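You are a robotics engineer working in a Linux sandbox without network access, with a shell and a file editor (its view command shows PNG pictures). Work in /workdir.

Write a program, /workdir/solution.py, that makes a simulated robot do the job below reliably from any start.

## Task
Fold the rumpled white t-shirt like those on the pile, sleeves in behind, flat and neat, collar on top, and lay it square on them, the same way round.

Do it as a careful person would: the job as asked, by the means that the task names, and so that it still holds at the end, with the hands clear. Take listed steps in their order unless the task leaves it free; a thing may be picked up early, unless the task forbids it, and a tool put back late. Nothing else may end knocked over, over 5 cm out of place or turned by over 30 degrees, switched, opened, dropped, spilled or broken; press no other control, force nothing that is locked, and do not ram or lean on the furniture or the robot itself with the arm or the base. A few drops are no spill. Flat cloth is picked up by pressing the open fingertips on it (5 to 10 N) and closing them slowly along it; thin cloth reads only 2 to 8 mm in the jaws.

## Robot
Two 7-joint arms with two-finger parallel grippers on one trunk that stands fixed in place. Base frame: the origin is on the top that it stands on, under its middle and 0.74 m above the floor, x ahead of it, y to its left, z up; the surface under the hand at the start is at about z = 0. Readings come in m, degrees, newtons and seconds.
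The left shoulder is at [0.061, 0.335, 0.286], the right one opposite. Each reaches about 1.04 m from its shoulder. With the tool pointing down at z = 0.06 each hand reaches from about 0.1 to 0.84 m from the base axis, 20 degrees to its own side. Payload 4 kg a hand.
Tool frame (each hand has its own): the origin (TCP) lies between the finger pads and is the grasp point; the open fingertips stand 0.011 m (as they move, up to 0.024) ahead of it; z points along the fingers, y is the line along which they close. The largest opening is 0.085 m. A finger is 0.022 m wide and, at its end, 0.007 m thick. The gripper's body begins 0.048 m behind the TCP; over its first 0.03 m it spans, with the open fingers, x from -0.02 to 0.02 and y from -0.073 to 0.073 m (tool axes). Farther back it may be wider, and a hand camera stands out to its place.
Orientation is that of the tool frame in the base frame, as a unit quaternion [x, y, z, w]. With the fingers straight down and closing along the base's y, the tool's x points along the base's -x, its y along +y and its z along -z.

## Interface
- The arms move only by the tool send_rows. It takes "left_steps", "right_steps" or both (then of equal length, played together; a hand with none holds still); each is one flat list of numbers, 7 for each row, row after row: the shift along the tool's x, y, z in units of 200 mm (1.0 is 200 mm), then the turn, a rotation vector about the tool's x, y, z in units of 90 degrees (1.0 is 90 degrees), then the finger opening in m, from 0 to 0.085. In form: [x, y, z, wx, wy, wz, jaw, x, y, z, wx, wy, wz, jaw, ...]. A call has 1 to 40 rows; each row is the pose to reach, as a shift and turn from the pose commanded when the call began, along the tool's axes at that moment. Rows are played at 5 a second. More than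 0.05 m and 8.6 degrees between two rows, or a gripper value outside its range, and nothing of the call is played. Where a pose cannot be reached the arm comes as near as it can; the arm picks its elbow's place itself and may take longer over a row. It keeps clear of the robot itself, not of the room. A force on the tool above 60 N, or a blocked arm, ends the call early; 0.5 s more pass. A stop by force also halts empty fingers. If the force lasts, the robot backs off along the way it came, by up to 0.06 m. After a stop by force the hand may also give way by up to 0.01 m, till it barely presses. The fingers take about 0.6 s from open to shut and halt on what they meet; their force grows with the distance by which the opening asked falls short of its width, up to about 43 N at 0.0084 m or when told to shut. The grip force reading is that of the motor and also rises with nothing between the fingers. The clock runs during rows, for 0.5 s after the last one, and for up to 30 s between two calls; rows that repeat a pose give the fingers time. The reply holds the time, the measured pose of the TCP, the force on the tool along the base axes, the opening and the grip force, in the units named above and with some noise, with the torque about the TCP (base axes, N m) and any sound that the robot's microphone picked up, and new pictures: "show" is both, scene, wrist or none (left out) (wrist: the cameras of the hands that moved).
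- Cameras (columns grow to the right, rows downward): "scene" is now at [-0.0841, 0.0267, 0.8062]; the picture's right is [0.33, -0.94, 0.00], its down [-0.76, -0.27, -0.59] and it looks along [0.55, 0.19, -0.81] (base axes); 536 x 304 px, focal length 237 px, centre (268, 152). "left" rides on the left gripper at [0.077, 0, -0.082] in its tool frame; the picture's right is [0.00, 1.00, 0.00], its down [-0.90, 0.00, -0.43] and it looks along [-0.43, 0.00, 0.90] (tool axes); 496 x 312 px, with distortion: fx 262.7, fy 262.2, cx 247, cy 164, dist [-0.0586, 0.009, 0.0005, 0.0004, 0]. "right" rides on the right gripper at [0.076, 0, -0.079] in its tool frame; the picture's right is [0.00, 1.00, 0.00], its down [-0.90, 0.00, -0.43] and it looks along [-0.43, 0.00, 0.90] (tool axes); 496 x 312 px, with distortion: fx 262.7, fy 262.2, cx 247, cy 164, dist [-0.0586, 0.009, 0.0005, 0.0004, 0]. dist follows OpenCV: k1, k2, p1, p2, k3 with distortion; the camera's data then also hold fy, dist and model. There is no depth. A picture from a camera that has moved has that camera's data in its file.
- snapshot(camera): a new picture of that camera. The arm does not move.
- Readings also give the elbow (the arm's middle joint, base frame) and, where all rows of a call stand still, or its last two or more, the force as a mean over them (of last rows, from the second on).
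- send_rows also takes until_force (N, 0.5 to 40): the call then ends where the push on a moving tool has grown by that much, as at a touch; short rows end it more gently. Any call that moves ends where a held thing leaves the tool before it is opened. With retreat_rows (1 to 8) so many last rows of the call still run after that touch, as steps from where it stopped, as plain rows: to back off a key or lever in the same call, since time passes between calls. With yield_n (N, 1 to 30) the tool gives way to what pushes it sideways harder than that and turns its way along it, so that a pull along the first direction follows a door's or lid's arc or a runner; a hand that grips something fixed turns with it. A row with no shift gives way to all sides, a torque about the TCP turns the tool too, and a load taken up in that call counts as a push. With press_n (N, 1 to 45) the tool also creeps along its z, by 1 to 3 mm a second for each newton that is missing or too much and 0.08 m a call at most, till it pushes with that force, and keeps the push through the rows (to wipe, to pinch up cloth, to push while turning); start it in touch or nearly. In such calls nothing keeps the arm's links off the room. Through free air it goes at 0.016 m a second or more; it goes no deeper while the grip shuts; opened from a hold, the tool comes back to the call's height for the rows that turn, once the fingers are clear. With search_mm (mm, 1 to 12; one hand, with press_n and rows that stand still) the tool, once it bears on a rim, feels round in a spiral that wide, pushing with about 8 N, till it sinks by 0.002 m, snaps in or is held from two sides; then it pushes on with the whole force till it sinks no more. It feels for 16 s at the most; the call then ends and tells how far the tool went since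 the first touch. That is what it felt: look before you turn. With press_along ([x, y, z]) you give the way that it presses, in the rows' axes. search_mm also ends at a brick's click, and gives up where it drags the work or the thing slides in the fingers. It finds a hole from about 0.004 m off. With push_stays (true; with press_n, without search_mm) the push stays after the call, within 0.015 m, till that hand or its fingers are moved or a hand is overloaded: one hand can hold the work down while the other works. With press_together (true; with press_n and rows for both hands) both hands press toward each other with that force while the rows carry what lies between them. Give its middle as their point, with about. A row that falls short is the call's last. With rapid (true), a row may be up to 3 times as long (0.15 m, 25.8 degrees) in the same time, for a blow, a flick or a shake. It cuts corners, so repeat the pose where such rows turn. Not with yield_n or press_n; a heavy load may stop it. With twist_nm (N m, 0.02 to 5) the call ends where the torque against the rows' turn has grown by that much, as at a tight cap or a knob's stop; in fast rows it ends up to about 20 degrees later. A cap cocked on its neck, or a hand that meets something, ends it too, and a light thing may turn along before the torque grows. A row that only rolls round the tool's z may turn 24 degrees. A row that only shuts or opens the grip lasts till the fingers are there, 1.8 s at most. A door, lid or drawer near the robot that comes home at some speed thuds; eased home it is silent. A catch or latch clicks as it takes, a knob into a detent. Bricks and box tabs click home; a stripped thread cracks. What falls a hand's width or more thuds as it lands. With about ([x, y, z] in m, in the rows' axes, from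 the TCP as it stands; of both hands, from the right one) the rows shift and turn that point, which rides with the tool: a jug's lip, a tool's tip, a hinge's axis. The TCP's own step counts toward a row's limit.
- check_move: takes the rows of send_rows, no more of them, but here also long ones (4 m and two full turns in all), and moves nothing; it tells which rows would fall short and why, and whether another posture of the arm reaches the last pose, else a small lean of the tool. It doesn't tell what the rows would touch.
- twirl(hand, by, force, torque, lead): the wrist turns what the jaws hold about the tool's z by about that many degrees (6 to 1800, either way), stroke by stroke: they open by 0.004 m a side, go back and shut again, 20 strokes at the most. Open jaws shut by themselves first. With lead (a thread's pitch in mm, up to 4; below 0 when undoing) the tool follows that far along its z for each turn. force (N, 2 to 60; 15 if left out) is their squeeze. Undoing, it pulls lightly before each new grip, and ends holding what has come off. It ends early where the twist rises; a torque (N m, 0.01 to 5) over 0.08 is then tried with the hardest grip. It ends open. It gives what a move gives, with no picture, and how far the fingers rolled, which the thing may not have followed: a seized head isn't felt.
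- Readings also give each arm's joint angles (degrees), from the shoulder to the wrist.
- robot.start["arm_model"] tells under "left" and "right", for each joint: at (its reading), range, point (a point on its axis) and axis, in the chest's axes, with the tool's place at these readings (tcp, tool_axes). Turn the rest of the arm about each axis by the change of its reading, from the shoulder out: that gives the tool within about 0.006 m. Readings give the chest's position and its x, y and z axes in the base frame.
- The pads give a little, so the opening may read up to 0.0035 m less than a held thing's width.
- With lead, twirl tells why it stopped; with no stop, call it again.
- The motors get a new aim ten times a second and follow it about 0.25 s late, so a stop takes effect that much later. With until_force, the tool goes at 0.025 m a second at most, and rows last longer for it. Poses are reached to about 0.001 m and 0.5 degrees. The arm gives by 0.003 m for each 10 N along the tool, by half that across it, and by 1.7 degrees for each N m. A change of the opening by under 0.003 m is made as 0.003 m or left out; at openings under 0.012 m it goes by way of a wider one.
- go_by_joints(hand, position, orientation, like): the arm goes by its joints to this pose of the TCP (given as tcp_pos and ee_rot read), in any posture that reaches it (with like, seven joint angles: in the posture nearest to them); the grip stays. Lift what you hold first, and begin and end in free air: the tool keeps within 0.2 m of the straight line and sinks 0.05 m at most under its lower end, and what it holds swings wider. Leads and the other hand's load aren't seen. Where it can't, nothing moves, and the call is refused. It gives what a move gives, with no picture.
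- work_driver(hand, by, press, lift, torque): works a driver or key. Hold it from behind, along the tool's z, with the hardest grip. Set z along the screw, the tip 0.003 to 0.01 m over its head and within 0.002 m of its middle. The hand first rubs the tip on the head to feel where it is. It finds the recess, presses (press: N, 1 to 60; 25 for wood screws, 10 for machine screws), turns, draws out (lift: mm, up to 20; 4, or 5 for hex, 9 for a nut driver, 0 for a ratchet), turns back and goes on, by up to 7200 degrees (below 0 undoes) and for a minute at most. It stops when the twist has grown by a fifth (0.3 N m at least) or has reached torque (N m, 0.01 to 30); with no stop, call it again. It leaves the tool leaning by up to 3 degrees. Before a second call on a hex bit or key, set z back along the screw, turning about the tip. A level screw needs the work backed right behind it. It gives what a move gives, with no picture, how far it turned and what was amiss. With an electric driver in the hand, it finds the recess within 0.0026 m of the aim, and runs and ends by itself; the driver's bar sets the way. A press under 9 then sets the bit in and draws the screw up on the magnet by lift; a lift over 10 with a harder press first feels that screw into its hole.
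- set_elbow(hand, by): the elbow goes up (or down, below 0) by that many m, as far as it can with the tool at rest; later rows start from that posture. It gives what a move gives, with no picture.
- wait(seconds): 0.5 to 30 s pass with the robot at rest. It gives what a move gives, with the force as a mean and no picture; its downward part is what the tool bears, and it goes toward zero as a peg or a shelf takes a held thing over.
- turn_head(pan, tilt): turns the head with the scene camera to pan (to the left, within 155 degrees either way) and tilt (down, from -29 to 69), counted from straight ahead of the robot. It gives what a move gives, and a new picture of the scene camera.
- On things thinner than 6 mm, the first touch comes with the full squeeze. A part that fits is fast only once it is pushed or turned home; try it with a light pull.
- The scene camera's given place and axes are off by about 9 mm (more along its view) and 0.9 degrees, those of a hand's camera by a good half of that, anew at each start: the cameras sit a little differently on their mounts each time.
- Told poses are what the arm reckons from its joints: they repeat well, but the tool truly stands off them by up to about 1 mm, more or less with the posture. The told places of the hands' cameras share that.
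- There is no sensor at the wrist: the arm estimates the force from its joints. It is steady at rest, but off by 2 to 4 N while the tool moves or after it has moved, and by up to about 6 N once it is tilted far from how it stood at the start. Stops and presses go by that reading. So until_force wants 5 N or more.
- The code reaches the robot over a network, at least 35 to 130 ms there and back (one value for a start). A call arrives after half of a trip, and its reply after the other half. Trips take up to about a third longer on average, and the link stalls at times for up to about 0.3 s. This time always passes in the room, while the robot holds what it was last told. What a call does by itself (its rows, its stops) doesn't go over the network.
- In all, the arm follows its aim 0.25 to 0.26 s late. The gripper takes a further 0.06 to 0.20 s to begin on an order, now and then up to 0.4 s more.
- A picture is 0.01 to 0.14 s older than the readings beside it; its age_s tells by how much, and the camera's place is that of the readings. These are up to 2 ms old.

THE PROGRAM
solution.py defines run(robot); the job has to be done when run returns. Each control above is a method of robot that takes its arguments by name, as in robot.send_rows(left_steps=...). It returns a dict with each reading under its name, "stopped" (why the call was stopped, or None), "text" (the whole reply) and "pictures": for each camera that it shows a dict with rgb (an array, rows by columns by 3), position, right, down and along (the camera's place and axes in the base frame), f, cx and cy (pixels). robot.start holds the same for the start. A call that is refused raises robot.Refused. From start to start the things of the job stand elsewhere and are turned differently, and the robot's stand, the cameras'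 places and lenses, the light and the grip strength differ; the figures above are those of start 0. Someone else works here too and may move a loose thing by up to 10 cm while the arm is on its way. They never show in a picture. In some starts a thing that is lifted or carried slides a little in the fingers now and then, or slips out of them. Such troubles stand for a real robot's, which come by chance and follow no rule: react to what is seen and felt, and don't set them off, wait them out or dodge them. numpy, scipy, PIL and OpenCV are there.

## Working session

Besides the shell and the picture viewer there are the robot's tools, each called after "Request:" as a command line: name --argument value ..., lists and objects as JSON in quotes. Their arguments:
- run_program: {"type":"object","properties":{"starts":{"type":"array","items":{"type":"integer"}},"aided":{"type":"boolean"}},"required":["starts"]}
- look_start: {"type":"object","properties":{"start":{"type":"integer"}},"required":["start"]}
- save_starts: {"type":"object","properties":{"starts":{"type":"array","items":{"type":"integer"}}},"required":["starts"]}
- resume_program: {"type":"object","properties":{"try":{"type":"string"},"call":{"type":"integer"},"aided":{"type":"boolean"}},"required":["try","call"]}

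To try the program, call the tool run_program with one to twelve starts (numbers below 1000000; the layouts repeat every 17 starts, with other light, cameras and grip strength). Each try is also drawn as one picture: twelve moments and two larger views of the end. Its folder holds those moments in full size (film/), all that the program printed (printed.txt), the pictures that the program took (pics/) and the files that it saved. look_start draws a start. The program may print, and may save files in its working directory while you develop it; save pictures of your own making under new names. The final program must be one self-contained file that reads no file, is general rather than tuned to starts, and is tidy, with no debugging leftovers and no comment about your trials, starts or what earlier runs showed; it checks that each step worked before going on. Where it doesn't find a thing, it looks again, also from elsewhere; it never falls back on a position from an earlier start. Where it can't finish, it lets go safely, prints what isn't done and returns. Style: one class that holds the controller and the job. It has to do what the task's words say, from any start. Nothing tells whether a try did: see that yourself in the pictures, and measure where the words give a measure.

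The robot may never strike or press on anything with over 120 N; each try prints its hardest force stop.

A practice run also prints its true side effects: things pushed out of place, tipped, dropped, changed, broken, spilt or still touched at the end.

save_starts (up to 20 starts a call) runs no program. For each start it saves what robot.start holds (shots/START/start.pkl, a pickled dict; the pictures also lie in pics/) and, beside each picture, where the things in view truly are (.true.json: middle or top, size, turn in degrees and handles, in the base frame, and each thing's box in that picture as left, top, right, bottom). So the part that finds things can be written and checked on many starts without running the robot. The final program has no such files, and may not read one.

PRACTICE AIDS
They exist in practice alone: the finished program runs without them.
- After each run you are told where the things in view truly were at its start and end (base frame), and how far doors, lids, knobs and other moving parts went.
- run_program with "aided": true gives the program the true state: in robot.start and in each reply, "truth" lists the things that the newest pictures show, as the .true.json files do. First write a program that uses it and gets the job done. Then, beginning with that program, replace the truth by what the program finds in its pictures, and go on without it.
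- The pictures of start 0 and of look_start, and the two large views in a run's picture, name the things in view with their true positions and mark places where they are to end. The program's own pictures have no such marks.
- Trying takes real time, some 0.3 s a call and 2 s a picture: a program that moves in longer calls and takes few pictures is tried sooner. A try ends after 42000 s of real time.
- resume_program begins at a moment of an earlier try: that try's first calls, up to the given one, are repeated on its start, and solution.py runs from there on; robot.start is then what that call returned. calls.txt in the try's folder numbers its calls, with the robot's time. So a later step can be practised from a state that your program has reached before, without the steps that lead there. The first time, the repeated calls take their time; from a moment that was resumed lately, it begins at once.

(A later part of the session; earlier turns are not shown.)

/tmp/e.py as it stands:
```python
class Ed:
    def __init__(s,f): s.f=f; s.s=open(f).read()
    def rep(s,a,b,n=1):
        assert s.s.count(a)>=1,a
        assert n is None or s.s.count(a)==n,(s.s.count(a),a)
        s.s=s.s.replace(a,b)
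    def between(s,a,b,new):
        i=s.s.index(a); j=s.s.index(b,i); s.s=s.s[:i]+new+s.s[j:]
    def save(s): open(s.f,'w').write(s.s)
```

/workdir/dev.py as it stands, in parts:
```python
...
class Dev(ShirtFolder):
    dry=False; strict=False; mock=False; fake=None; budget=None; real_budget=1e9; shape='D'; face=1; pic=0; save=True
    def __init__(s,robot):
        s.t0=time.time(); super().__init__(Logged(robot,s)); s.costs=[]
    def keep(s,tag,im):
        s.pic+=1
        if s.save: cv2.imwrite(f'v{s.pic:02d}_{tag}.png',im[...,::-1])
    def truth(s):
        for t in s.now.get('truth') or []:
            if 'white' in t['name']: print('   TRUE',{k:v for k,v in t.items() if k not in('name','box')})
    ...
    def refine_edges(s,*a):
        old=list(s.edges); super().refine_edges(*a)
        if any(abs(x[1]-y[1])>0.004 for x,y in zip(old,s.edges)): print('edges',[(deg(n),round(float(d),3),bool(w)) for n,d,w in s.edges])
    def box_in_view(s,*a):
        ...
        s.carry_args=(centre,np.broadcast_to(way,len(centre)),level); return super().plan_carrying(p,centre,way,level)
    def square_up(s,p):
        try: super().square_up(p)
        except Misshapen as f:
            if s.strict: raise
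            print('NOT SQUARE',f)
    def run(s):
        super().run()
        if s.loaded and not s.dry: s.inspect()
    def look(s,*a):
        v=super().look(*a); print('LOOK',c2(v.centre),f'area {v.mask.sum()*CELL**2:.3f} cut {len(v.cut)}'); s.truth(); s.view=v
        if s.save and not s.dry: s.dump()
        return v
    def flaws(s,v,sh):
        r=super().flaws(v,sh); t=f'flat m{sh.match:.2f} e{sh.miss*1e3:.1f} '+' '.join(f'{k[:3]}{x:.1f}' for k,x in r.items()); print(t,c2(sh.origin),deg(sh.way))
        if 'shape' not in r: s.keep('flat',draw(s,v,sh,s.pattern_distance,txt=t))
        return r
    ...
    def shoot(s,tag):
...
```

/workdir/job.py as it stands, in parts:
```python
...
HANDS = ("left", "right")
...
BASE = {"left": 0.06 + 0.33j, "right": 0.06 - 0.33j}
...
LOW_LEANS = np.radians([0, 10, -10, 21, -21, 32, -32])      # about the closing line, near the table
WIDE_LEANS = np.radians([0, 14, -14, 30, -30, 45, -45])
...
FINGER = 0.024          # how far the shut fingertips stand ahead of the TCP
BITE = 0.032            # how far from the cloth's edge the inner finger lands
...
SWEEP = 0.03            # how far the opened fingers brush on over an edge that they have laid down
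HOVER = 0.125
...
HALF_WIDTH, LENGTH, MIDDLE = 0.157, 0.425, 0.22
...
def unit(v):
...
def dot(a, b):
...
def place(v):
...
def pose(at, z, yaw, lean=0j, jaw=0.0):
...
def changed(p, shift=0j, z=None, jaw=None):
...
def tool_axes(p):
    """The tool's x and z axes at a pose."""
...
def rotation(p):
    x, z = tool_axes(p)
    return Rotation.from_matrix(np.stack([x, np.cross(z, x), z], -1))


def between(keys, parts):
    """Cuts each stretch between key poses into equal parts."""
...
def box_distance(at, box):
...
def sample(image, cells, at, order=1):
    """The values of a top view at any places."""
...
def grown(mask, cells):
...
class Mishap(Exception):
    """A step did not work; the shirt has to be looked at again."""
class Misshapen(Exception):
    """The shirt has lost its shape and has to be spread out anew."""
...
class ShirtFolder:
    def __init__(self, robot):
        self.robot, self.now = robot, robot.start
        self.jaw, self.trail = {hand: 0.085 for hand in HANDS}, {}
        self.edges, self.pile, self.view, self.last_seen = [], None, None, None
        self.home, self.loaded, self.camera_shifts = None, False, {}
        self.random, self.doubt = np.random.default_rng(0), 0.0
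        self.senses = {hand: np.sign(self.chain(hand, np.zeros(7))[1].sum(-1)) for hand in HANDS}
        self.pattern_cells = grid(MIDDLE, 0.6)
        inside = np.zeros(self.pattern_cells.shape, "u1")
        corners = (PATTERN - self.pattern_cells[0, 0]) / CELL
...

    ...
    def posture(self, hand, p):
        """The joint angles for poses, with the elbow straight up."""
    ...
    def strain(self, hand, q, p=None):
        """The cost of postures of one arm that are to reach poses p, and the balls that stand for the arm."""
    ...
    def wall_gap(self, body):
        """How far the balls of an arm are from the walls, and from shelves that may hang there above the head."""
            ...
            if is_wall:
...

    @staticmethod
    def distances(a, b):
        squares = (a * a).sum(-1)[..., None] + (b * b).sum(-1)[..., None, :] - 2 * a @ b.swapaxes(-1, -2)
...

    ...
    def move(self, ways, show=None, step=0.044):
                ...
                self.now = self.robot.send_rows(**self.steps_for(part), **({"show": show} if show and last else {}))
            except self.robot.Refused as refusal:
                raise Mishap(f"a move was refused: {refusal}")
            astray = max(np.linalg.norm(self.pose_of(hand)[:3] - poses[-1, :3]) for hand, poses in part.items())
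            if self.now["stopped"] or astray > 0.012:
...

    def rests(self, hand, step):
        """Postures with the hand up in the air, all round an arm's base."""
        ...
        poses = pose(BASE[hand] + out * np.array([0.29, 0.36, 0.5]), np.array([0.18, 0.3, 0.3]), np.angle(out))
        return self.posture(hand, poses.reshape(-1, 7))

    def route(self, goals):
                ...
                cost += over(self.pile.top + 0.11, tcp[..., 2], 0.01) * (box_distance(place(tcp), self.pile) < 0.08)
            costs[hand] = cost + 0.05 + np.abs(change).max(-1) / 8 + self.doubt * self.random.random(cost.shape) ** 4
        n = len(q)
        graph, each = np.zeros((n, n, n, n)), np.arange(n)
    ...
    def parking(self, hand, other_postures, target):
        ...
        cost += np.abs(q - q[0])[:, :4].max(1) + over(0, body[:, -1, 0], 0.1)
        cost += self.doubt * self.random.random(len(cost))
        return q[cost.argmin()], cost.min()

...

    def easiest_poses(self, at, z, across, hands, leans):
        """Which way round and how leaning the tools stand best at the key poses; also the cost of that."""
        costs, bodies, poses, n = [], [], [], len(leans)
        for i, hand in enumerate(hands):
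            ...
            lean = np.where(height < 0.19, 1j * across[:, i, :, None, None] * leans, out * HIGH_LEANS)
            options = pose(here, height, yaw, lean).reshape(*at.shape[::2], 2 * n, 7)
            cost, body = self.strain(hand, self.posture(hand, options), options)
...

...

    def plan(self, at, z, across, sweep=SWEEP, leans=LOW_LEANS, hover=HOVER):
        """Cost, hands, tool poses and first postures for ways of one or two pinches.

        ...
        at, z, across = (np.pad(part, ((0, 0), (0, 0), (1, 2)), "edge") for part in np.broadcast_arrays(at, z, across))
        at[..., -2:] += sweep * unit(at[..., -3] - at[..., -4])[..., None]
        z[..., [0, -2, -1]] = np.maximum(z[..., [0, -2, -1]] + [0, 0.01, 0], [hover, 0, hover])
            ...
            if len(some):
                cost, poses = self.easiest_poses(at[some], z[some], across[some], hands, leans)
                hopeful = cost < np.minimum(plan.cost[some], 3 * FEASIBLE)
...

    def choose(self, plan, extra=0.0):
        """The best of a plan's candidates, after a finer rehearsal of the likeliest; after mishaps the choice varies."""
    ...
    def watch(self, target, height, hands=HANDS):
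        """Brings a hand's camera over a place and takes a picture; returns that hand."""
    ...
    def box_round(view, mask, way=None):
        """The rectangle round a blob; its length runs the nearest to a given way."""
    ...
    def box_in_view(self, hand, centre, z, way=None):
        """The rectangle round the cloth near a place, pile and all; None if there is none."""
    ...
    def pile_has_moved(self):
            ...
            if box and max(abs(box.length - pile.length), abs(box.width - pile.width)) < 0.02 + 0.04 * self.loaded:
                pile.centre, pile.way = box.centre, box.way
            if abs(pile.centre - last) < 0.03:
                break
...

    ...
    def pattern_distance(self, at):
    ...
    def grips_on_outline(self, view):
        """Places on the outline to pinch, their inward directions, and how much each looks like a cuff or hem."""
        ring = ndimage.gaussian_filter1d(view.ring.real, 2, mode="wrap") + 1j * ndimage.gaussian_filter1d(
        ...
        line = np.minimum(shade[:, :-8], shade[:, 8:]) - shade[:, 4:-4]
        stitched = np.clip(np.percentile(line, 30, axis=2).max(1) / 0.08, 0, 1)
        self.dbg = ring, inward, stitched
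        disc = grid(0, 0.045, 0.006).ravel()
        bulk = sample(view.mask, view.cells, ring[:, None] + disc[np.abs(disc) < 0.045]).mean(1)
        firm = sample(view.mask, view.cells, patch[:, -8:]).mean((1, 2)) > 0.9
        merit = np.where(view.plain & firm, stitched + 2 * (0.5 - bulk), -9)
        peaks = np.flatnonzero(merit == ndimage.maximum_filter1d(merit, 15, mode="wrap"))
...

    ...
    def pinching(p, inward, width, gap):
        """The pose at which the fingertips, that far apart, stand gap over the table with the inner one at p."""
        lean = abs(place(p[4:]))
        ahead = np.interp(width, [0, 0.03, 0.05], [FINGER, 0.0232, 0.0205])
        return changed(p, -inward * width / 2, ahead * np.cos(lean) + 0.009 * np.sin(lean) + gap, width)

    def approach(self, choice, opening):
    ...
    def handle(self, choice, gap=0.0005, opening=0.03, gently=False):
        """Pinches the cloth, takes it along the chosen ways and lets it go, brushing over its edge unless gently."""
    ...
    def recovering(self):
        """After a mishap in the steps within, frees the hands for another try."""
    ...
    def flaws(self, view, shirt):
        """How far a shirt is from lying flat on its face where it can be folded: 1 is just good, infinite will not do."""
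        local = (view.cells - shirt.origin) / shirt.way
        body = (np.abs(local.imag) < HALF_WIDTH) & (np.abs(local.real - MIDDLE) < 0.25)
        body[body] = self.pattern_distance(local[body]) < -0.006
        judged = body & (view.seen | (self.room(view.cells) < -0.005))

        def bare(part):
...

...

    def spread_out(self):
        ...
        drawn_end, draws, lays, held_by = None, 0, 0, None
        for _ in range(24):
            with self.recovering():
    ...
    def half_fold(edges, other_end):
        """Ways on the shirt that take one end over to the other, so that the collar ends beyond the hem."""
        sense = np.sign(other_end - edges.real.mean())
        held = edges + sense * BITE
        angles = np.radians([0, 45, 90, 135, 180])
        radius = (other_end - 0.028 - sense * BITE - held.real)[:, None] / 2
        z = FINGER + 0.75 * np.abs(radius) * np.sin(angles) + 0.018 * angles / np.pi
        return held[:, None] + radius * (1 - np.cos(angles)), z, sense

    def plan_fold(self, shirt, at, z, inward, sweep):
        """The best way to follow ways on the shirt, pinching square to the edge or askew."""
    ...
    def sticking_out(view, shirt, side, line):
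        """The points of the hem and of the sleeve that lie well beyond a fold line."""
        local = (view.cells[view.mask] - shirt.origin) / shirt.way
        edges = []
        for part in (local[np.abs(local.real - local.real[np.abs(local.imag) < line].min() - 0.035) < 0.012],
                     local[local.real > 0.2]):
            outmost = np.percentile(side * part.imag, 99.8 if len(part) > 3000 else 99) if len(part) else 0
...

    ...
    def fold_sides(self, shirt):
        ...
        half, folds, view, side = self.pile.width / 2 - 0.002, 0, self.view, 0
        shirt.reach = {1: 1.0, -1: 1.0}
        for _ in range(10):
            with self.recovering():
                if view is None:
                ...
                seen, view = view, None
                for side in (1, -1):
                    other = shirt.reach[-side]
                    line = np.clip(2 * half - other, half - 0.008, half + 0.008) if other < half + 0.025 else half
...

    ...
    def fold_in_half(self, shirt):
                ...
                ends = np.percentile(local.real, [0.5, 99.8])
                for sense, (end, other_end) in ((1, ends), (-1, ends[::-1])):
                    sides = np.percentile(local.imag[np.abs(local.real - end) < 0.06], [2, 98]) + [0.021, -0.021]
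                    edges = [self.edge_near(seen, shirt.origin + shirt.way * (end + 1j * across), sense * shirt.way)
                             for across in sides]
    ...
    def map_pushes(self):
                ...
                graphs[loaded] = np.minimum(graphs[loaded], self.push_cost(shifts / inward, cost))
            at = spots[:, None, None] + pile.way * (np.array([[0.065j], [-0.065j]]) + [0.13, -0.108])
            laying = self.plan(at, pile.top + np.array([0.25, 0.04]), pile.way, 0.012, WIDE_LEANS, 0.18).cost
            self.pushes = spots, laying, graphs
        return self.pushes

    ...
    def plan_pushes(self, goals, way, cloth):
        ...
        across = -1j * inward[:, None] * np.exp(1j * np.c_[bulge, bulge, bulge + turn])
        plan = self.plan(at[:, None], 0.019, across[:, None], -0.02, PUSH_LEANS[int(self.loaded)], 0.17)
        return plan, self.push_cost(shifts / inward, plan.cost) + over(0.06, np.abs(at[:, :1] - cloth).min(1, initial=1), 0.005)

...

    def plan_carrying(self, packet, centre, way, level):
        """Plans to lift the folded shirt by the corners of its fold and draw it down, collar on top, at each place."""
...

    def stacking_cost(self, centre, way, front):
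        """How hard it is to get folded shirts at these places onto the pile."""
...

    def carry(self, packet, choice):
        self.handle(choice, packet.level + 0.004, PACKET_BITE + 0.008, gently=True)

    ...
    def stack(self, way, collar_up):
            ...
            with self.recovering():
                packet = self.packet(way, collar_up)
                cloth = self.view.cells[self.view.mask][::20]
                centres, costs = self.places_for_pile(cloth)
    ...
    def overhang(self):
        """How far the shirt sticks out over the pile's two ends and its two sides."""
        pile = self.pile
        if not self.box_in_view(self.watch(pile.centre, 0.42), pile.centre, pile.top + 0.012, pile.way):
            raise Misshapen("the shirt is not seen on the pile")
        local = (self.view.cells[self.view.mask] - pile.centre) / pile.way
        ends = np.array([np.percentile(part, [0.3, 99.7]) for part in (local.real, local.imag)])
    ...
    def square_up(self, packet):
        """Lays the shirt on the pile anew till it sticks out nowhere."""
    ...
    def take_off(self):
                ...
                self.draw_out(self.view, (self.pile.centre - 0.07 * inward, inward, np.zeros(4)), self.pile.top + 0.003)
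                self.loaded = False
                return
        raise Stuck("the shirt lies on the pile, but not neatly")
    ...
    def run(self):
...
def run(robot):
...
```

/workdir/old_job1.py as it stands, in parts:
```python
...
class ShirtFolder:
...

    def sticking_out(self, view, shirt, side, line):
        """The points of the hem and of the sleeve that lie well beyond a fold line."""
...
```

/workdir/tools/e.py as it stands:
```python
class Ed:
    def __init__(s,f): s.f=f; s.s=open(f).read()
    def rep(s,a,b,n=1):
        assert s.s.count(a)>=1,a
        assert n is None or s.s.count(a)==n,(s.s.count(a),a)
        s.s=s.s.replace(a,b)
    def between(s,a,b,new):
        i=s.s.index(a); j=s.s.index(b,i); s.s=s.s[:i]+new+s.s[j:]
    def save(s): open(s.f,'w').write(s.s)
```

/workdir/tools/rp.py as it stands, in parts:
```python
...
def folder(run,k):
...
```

View /workdir/view/s.png

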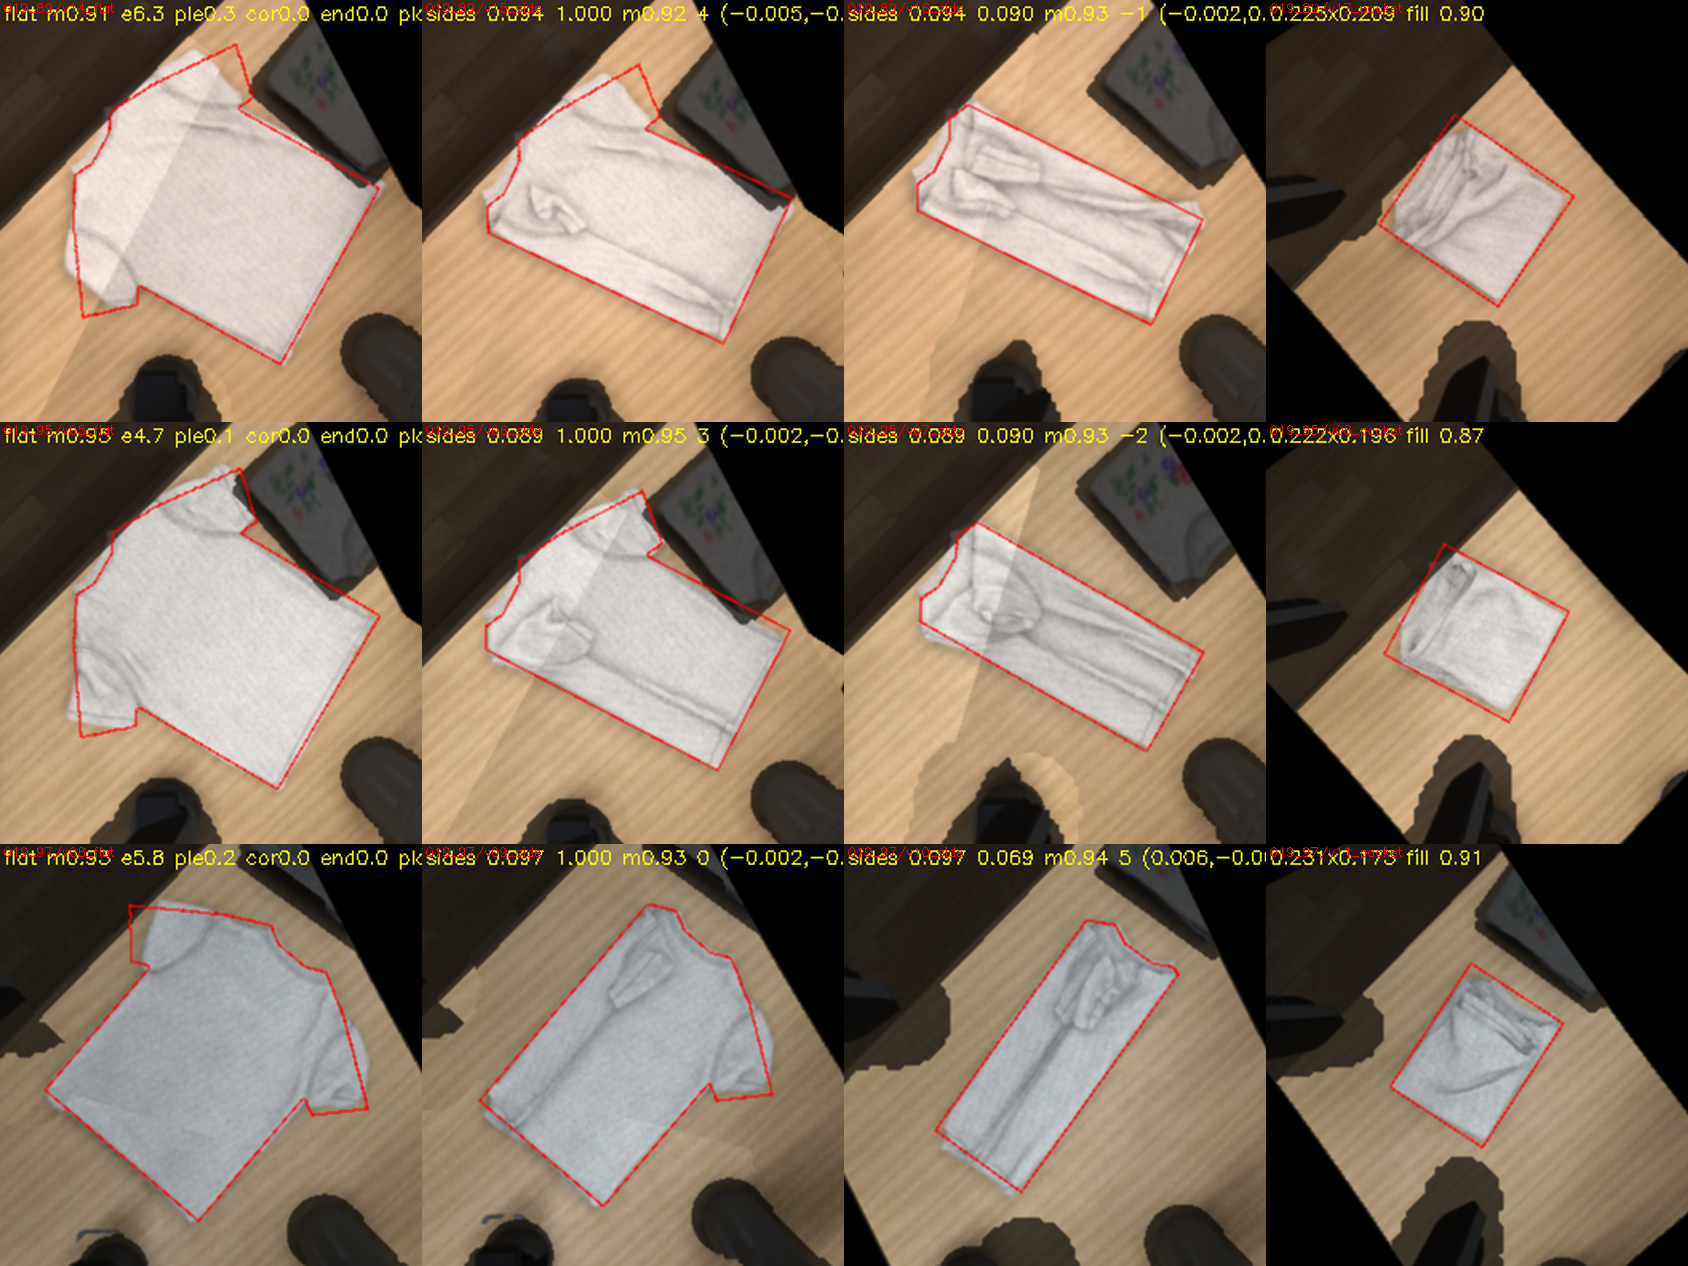

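```bash
cd /workdir; cat > /tmp/ed1.py <<'E'
import sys; sys.path.insert(0,'tools')
from e import Ed
e=Ed('job.py')
e.rep("        self.dbg = ring, inward, stitched\n","")
# routes
e.rep("self.random, self.doubt = np.random.default_rng(0), 0.0","self.random, self.doubt = np.random.default_rng(0), 0.0\n        self.refused = {hand: np.full((1, 7), 9.0) for hand in HANDS}")
e.rep("""        return self.posture(hand, poses.reshape(-1, 7))
""","""        return self.posture(hand, poses[np.abs(place(poses)) > 0.085])

    def was_refused(self, hand, q):
        return np.abs(q[..., None, :] - self.refused[hand]).max(-1).min(-1) < 0.05
""")
e.rep("""            costs[hand] = cost + 0.05 + np.abs(change).max(-1) / 8 + self.doubt * self.random.random(cost.shape) ** 4
""","""            cost += 0.05 + np.abs(change).max(-1) / 8 + self.doubt * self.random.random(cost.shape) ** 4
            gaps = self.wall_gap(bodies[hand])
            cost[gaps.min(-1) < np.minimum(0.025, gaps[..., 0] - 0.002)] = np.inf
            costs[hand] = cost + 5 * self.was_refused(hand, q)[:, None]
""")
e.rep("""            except self.robot.Refused as refusal:
                raise Mishap(f"the {hand} hand cannot""","""            except self.robot.Refused as refusal:
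                self.refused[hand] = np.r_[self.refused[hand], [q]]
                raise Mishap(f"the {hand} hand cannot""")
e.rep("""        cost += self.doubt * self.random.random(len(cost))
""","""        cost += 50 * (self.wall_gap(self.strain(hand, np.linspace(q[0], q, 7))[1]).min(0) < -0.03)
        cost += 20 * self.was_refused(hand, q) + self.doubt * self.random.random(len(cost))
""")
# cuffs
e.rep("""        stitched = np.clip(np.percentile(line, 30, axis=2).max(1) / 0.08, 0, 1)
""","""        stitched = np.clip(np.percentile(line, 30, axis=2).max(1) / 0.08, 0, 1)
        stitched *= sample(view.ink, view.cells, patch).mean((1, 2)) < 0.05
        hem = np.clip(ndimage.uniform_filter1d(stitched, 111, mode="wrap") / 0.2 - 1, 0, 1)
""")
e.rep("stitched + 2 * (0.5 - bulk), -9)","stitched - 0.6 * hem + 2 * (0.5 - bulk), -9)")
e.rep("and how much each looks like a cuff or hem.","and their merit: cuffs are best, then the hem.")
# fingertip
e.rep("def easiest_poses(self, at, z, across, hands, leans):","def easiest_poses(self, at, z, across, hands, leans, tip=0.0):")
e.rep("costs, bodies, poses, n = [], [], [], len(leans)","costs, bodies, poses, n = [], [], [], leans.shape[-1]")
e.rep("options = pose(here, height, yaw, lean).reshape","options = pose(here - tip * unit(lean) * np.sin(np.abs(lean)), height, yaw, lean).reshape")
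e.rep("def plan(self, at, z, across, sweep=SWEEP, leans=LOW_LEANS, hover=HOVER):","def plan(self, at, z, across, sweep=SWEEP, leans=LOW_LEANS, hover=HOVER, tip=FINGER):")
e.rep("self.easiest_poses(at[some], z[some], across[some], hands, leans)","self.easiest_poses(at[some], z[some], across[some], hands, leans, tip)")
e.rep("at[..., -2:] += sweep * unit(at[..., -3] - at[..., -4])[..., None]","at[..., -2:] += (sweep * unit(at[..., -3] - at[..., -4]))[..., None]")
e.rep("PUSH_LEANS[int(self.loaded)], 0.17)","PUSH_LEANS[int(self.loaded)], 0.17, 0.0)")
e.rep("""        lean = abs(place(p[4:]))
        ahead = np.interp(width, [0, 0.03, 0.05], [FINGER, 0.0232, 0.0205])
        return changed(p, -inward * width / 2, ahead * np.cos(lean) + 0.009 * np.sin(lean) + gap, width)
""","""        x, z = tool_axes(p)
        ahead, rise = np.interp(width, [0, 0.03, 0.05], [FINGER, 0.0232, 0.0205]), abs(np.cross(z, x)[2])
        return changed(p, -inward * width / 2, 0.009 * abs(x[2]) + (width / 2 + 0.005) * rise - ahead * z[2] + gap, width)
""")
# side folds
e.rep("""    @staticmethod
    def sticking_out(view, shirt, side, line):""","""    def sticking_out(self, view, shirt, side, line):""")
e.rep("""        local = (view.cells[view.mask] - shirt.origin) / shirt.way
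        edges = []
        for part in (local[np.abs(local.real - local.real[np.abs(local.imag) < line].min() - 0.035) < 0.012],
""","""        local = (view.cells - shirt.origin) / shirt.way
        hidden = ~view.seen & grown(view.mask, 14) & (np.abs(local.imag) < min(shirt.reach[side], HALF_WIDTH))
        local, edges = local[view.mask | hidden & (self.pattern_distance(local) < 0)], []
        for part in (local[np.abs(local.real - local.real[np.abs(local.imag) < line].min() - 0.03) < 0.012],
""")
e.rep("""        shirt.reach = {1: 1.0, -1: 1.0}
""","""        shirt.reach = {1: 1.0, -1: 1.0}
        sides = sorted((1, -1), key=lambda s: box_distance(shirt.origin + shirt.way * (MIDDLE + 0.2j * s), self.pile))
""")
e.rep("                for side in (1, -1):\n                    other","                for side in sides:\n                    other")
# half fold
e.rep("""        held = edges + sense * BITE
        angles = np.radians([0, 45, 90, 135, 180])
        radius = (other_end - 0.028 - sense * BITE - held.real)[:, None] / 2
        z = FINGER + 0.75 * np.abs(radius) * np.sin(angles) + 0.018 * angles / np.pi
        return held[:, None] + radius * (1 - np.cos(angles)), z, sense
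""","""        held = edges + sense * BITE
        angles, off = np.radians([0, 45, 90, 135, 180]), held.imag - held.imag.mean()
        ends = other_end - 0.01 - sense * BITE + 1j * (off + 0.004 * np.sign(off))
        radius = (ends - held)[:, None] / 2
        z = FINGER + 0.75 * np.abs(radius) * np.sin(angles) + 0.018 * angles / np.pi
        return held[:, None] + radius * (1 - np.cos(angles)), z, sense
""")
e.rep("sense = np.sign(other_end - edges.real.mean())","sense = np.sign((other_end - edges.mean()).real)")
e.rep("""                for sense, (end, other_end) in ((1, ends), (-1, ends[::-1])):
                    sides = np.percentile(local.imag[np.abs(local.real - end) < 0.06], [2, 98]) + [0.021, -0.021]
""","""                spans = np.array([np.percentile(local.imag[np.abs(local.real - end) < 0.06], [2, 98]) for end in ends])
                for sense in (1, -1):
                    (end, other_end), (span, other_span) = ends[::sense], spans[::sense]
                    other_end, sides = other_end + 1j * other_span.mean(), span + [0.021, -0.021]
""")
# loaded pile
e.rep("""                pile.centre, pile.way = box.centre, box.way
""","""                pile.way = box.way / self.load_turn
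                pile.centre = box.centre - pile.way * self.load_shift
""")
e.rep("self.home, self.loaded, self.camera_shifts = None, False, {}","self.home, self.loaded, self.camera_shifts = None, False, {}\n        self.load_shift, self.load_turn = 0, 1")
e.rep("""        if not self.box_in_view(self.watch(pile.centre, 0.42), pile.centre, pile.top + 0.012, pile.way):
            raise Misshapen("the shirt is not seen on the pile")
""","""        box = self.box_in_view(self.watch(pile.centre, 0.42), pile.centre, pile.top + 0.012, pile.way)
        if not box:
            raise Misshapen("the shirt is not seen on the pile")
        self.load_shift, self.load_turn = (box.centre - pile.centre) / pile.way, box.way / pile.way
""")
e.rep("self.loaded = False\n                return","self.loaded, self.load_shift, self.load_turn = False, 0, 1\n                return")
# carry
e.rep("""            at = spots[:, None, None] + pile.way * (np.array([[0.065j], [-0.065j]]) + [0.13, -0.108])
            laying = self.plan(at, pile.top + np.array([0.25, 0.04]), pile.way, 0.012, WIDE_LEANS, 0.18).cost
""","""            grips, inward, _, _, leans = self.packet_grips(pile)
            at = spots[:, None, None] + pile.way * (grips[:, None] + [-0.21, 0])
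            laying = self.plan(at, pile.top + np.array([0.25, 0.04]), pile.way * inward[:, None], 0.012, leans, 0.18).cost
""")
e.between("    def plan_carrying(self","    def stacking_cost",'''    MODE = "sides"

    def packet_grips(self, packet):
        """Where to pinch the open end of the folded shirt, the ways into it there, the opening and the leans."""
        back, within, slant, opening = {"end": (0.042, 0.022, 0, 0.046), "sides": (0.05, 0.032, 90, 0.04),
                                        "corners": (0.046, 0.03, 45, 0.046)}[self.MODE]
        sides, slant = np.array([1, -1]), np.radians(slant)
        first, last = LOW_LEANS + 0j, WIDE_LEANS + 0j
        if slant:
            first = LOW_LEANS - 0.26j * np.sin(slant)
            last = np.radians([-15j, -29j, -43j, 20 - 20j, -20 - 20j, 22 - 36j, -22 - 36j])
        return (packet.length / 2 - back + 1j * sides * (packet.width / 2 - within), -np.exp(1j * sides * slant),
                opening, first, last)

    def plan_carrying(self, packet, centre, way, level):
        """Plans to lift the folded shirt by its open end and draw it down, collar on top, at each place."""
        middle, lying, centre, way = np.broadcast_arrays(packet.centre, packet.way, centre, way)
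        grips, inward, _, first, last = self.packet_grips(packet)
        held, drop = middle[:, None] + lying[:, None] * grips, packet.length / 2 + grips[0].real
        at, z, across = self.laying(held, lying[:, None] * inward, held.mean(1) - 0.7 * drop * lying,
                                    centre + way * (grips[0].real + 0.004), way, way / packet.front, drop, 0.035, 0.004)
        z = z + [packet.level, self.pile.top - 0.015, self.pile.top - 0.015, level + 0.005, level + 0.015, level + 0.012]
        return self.plan(at, z, across, -0.018 * inward, np.array([first] * 2 + [last] * 7)[:, None], 0.18)

''')
e.rep("self.handle(choice, packet.level + 0.004, PACKET_BITE + 0.008, gently=True)",'self.handle(choice, packet.level + (0.003 if self.MODE == "end" else 0.001), self.packet_grips(packet)[2], gently=True)')
e.rep("""                packet = self.packet(way, collar_up)
""","""                self.MODE = self.MODE if collar_up else "end"
                packet = self.packet(way, collar_up)
""")
e.rep("        for _ in range(24):","        for _ in range(36):")
e.save()
e=Ed('dev.py')
e.between("    def square_up(s,p):","    def run(s):",'''    def square_up(s,p):
        if s.strict: return super().square_up(p)
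        for mode in s.more+[None]:
            with s.recovering():
                s.overhang(); pile=s.pile
                if s.save and not s.dry:
                    h=list(s.now['pictures'])[0]; keep=s.view; out=unit(pile.centre-BASE[h])
                    off=min((0.17j*out,-0.17j*out),key=lambda o:abs(pile.centre+o-0.35))
                    s.watch(pile.centre+off,0.33,[h]); s.shoot('obl'); s.view=keep
                if not mode: break
                s.MODE=mode; p=s.box_round(s.view,s.view.mask,pile.way); p.front,p.level=p.way,pile.top; p.width=min(p.width,0.2)
                print('AGAIN',mode); s.carry(p,s.choose(s.plan_carrying(p,np.array([pile.centre]),pile.way,pile.top)))
    def carry(s,p,ch):
        print('CARRY',s.MODE,'collar up' if dot(p.front,p.way)>0 else 'collar down'); super().carry(p,ch)
''')
e.rep("dry=False; strict","more=[]; dry=False; strict")
e.rep("if any(abs(x[1]-y[1])>0.004","if any(abs(x[1]-y[1])>0.011")
e.save()
E
python /tmp/ed1.py; cat tools/mock.py; python - <<'E'
import sys; sys.path[:0]=['/workdir/tools']
from rp import *
j=folder('019',86)
print([len(j.rests(h,s)) for h in HANDS for s in (10,30)])
E
```

```text
import sys,pickle,time,json,io,contextlib; sys.path[:0]=['/workdir','/workdir/tools']
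from dev import *
class Refused(Exception): pass
class Mock:
    Refused=Refused
    def __init__(s,k):
        s.start=pickle.load(open(f'shots/{k}/start.pkl','rb')); s.s=dict(s.start); s.active=0
    def reply(s,show=()):
        d=dict(s.s); d['pictures']={}
        for h in show:
            R=Rotation.from_quat(d[h+'_ee_rot']); p=dict(s.start['pictures'][h])
            p.update(rgb=np.zeros((312,496,3),'u1')+np.array([200,166,125],'u1'),position=d[h+'_tcp_pos']+R.apply([0.077,0,-0.082]),right=R.apply([0,1,0]),down=R.apply([-0.902,0,-0.4315]),along=R.apply([-0.4315,0,0.902])); d['pictures'][h]=p
        return d
    def setq(s,h,q):
        P,_,T=s.dev.chain(h,q); s.s[h+'_joint angles']=np.degrees(q); s.s[h+'_tcp_pos']=P[7]; s.s[h+'_ee_rot']=Rotation.from_matrix(T).as_quat(); s.s[h+'_elbow']=P[3]
    def go_by_joints(s,hand,position,orientation,like):
        s.s['time_s']+=1+np.abs(np.array(like)-s.s[hand+'_joint angles']).max()/21.5; s.setq(hand,np.radians(like)); return s.reply()
    def check_move(s,**k):
        assert all(len(v)<=280 for v in k.values()); return {'text':'every row is in reach'}
    def send_rows(s,show=None,**k):
        hs=[]
        for h in HANDS:
            if h+'_steps' not in k: continue
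            r=np.array(k[h+'_steps']).reshape(-1,7); hs.append(h); assert 1<=len(r)<=40
            R=Rotation.from_quat(s.s[h+'_ee_rot']); P=np.vstack([np.zeros(3),r[:,:3]*0.2]); Q=Rotation.from_rotvec(np.vstack([np.zeros(3),r[:,3:6]*np.pi/2]))
            assert np.linalg.norm(np.diff(P,axis=0),axis=1).max()<0.05 and np.degrees((Q[:-1].inv()*Q[1:]).magnitude()).max()<8.6,'row too long'
            assert r[:,6].min()>=0 and r[:,6].max()<=0.085
            p0=np.array(s.s[h+'_tcp_pos'])
            ps=[ShirtFolder.pose_of(SimpleNamespace(now={h+'_tcp_pos':p0+R.apply(a),h+'_ee_rot':(R*q).as_quat()},jaw={h:0}),h) for a,q in zip(P[1:],Q[1:])]
            s.setq(h,s.dev.follow(h,np.radians(s.s[h+'_joint angles']),np.array(ps+ps[-1:]*2))[-1])
            s.s[h+'_grip_width']=r[-1,6]; s.s[h+'_grip_force']=30
        s.s['time_s']+=len(r)*0.2+0.6
        if any(np.array(v)[6::7].min()==0 for v in k.values()): s.active+=len(r)*0.2+0.6
        return s.reply(hs if show else ())
class M(Dev):
    dry=mock=True; save=False
    fault=0
    def survey(s): pass
    def box_in_view(s,hand,centre,z,way=None):
        cells=grid(centre,0.35); m=box_distance(cells,s.pile)<0
        if s.fault and 'overhang' in callers(): m|=box_distance(cells-0.02j*s.pile.way,s.pile)<0; s.fault-=1
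        v=SimpleNamespace(cells=cells,seen=m|True,free=m|True,z=z,with_pile=False,rgb=np.zeros(m.shape+(3,))); s.view=s.outlined(v,m); s.piles.append(SimpleNamespace(**vars(s.pile)))
        return s.box_round(v,m,way)
def setup(k,**kw):
    r=Mock(k); d=M(r); r.dev=d; d.__dict__.update(kw); L=pickle.load(open('tools/layouts.pkl','rb'))[k]
    d.edges=list(L['edges']); d.pile=SimpleNamespace(**L['pile']); c=L['heap']; d.last_seen=c; d.piles=[]; d.strict=True
    d.fake=lambda at:((np.abs((at-c).real)<0.09)&(np.abs((at-c).imag)<0.1),at.real>9); return r,d
def plot(d,k,shapes):
    cells=grid(0.35,0.75,0.005); im=np.zeros(cells.shape+(3,),'u1')+60; im[d.room(cells)>0]=(200,166,125)
    for f,col in shapes:
        m=f(cells)[0]; im[m&~grown(m,-1)]=col
    for b in d.piles:
        m=box_distance(cells,b)<0; im[m&~grown(m,-1)]=(255,255,255)
    im=im[::-1,::-1].copy(); cv2.putText(im,k,(2,12),0,0.45,(255,255,0),1); return im
if __name__=='__main__':
    T=[]; ks=[int(x) for x in sys.argv[1].split(',')]
    for k in ks:
        for shape,face in eval(sys.argv[2]):
            r,d=setup(k,shape=shape,face=face,**(eval(sys.argv[3]) if len(sys.argv)>3 else {})); shapes=[]; orig=d.look
            def look(*a):
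                f=d.fake; m=f(grid(0.35,0.75,0.005)); shapes.append((lambda c,m=m:m,[(0,0,0),(0,0,255),(255,0,0),(0,120,0),(0,120,0),(0,120,0)][min(len(shapes),5)])); return orig(*a)
            d.look=look; d.real_budget=130; t=time.time(); b=io.StringIO()
            with contextlib.redirect_stdout(b):
                try: d.run()
                except Exception: print('TRACE',traceback.format_exc())
            open(f'view/mock{k}{shape}{face}.txt','w').write(b.getvalue())
            print('costs',__import__('re').findall(r'(?:HANDLE \w*?|)(\w{4}) (?:\S+ |)cost ([\d.]+)','\n'.join(l for l in b.getvalue().split('\n') if l[:4] in('HAND','PUSH')))); print(f'== {k} {shape} {face} cpu {time.time()-t:.0f} sim {r.s["time_s"]:.0f} active {r.active:.0f} carries {b.getvalue().count("HANDLE")} max {max(d.costs):.1f}')
            for l in b.getvalue().split('\n'):
                if any(x in l for x in ('again','over:','not done')) or ('audit' in l and max(float(x.split('@')[0].split()[-1]) for x in __import__('re').findall(r' [\d.]+@',l))>7): print('  ',l)
            if 'TRACE' in b.getvalue(): print('\n'.join(b.getvalue().split('TRACE')[1].split('\n')[-9:])); sys.exit()
            T.append(plot(d,f'{k} {shape} {face}',shapes[:3]+shapes[-1:]))
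    while len(T)%6: T.append(T[0]*0)
    cv2.imwrite(f'view/m{ks[0]}.png',np.vstack([np.hstack(T[i:i+6]) for i in range(0,len(T),6)])[...,::-1])
[62, 22, 62, 22]
```

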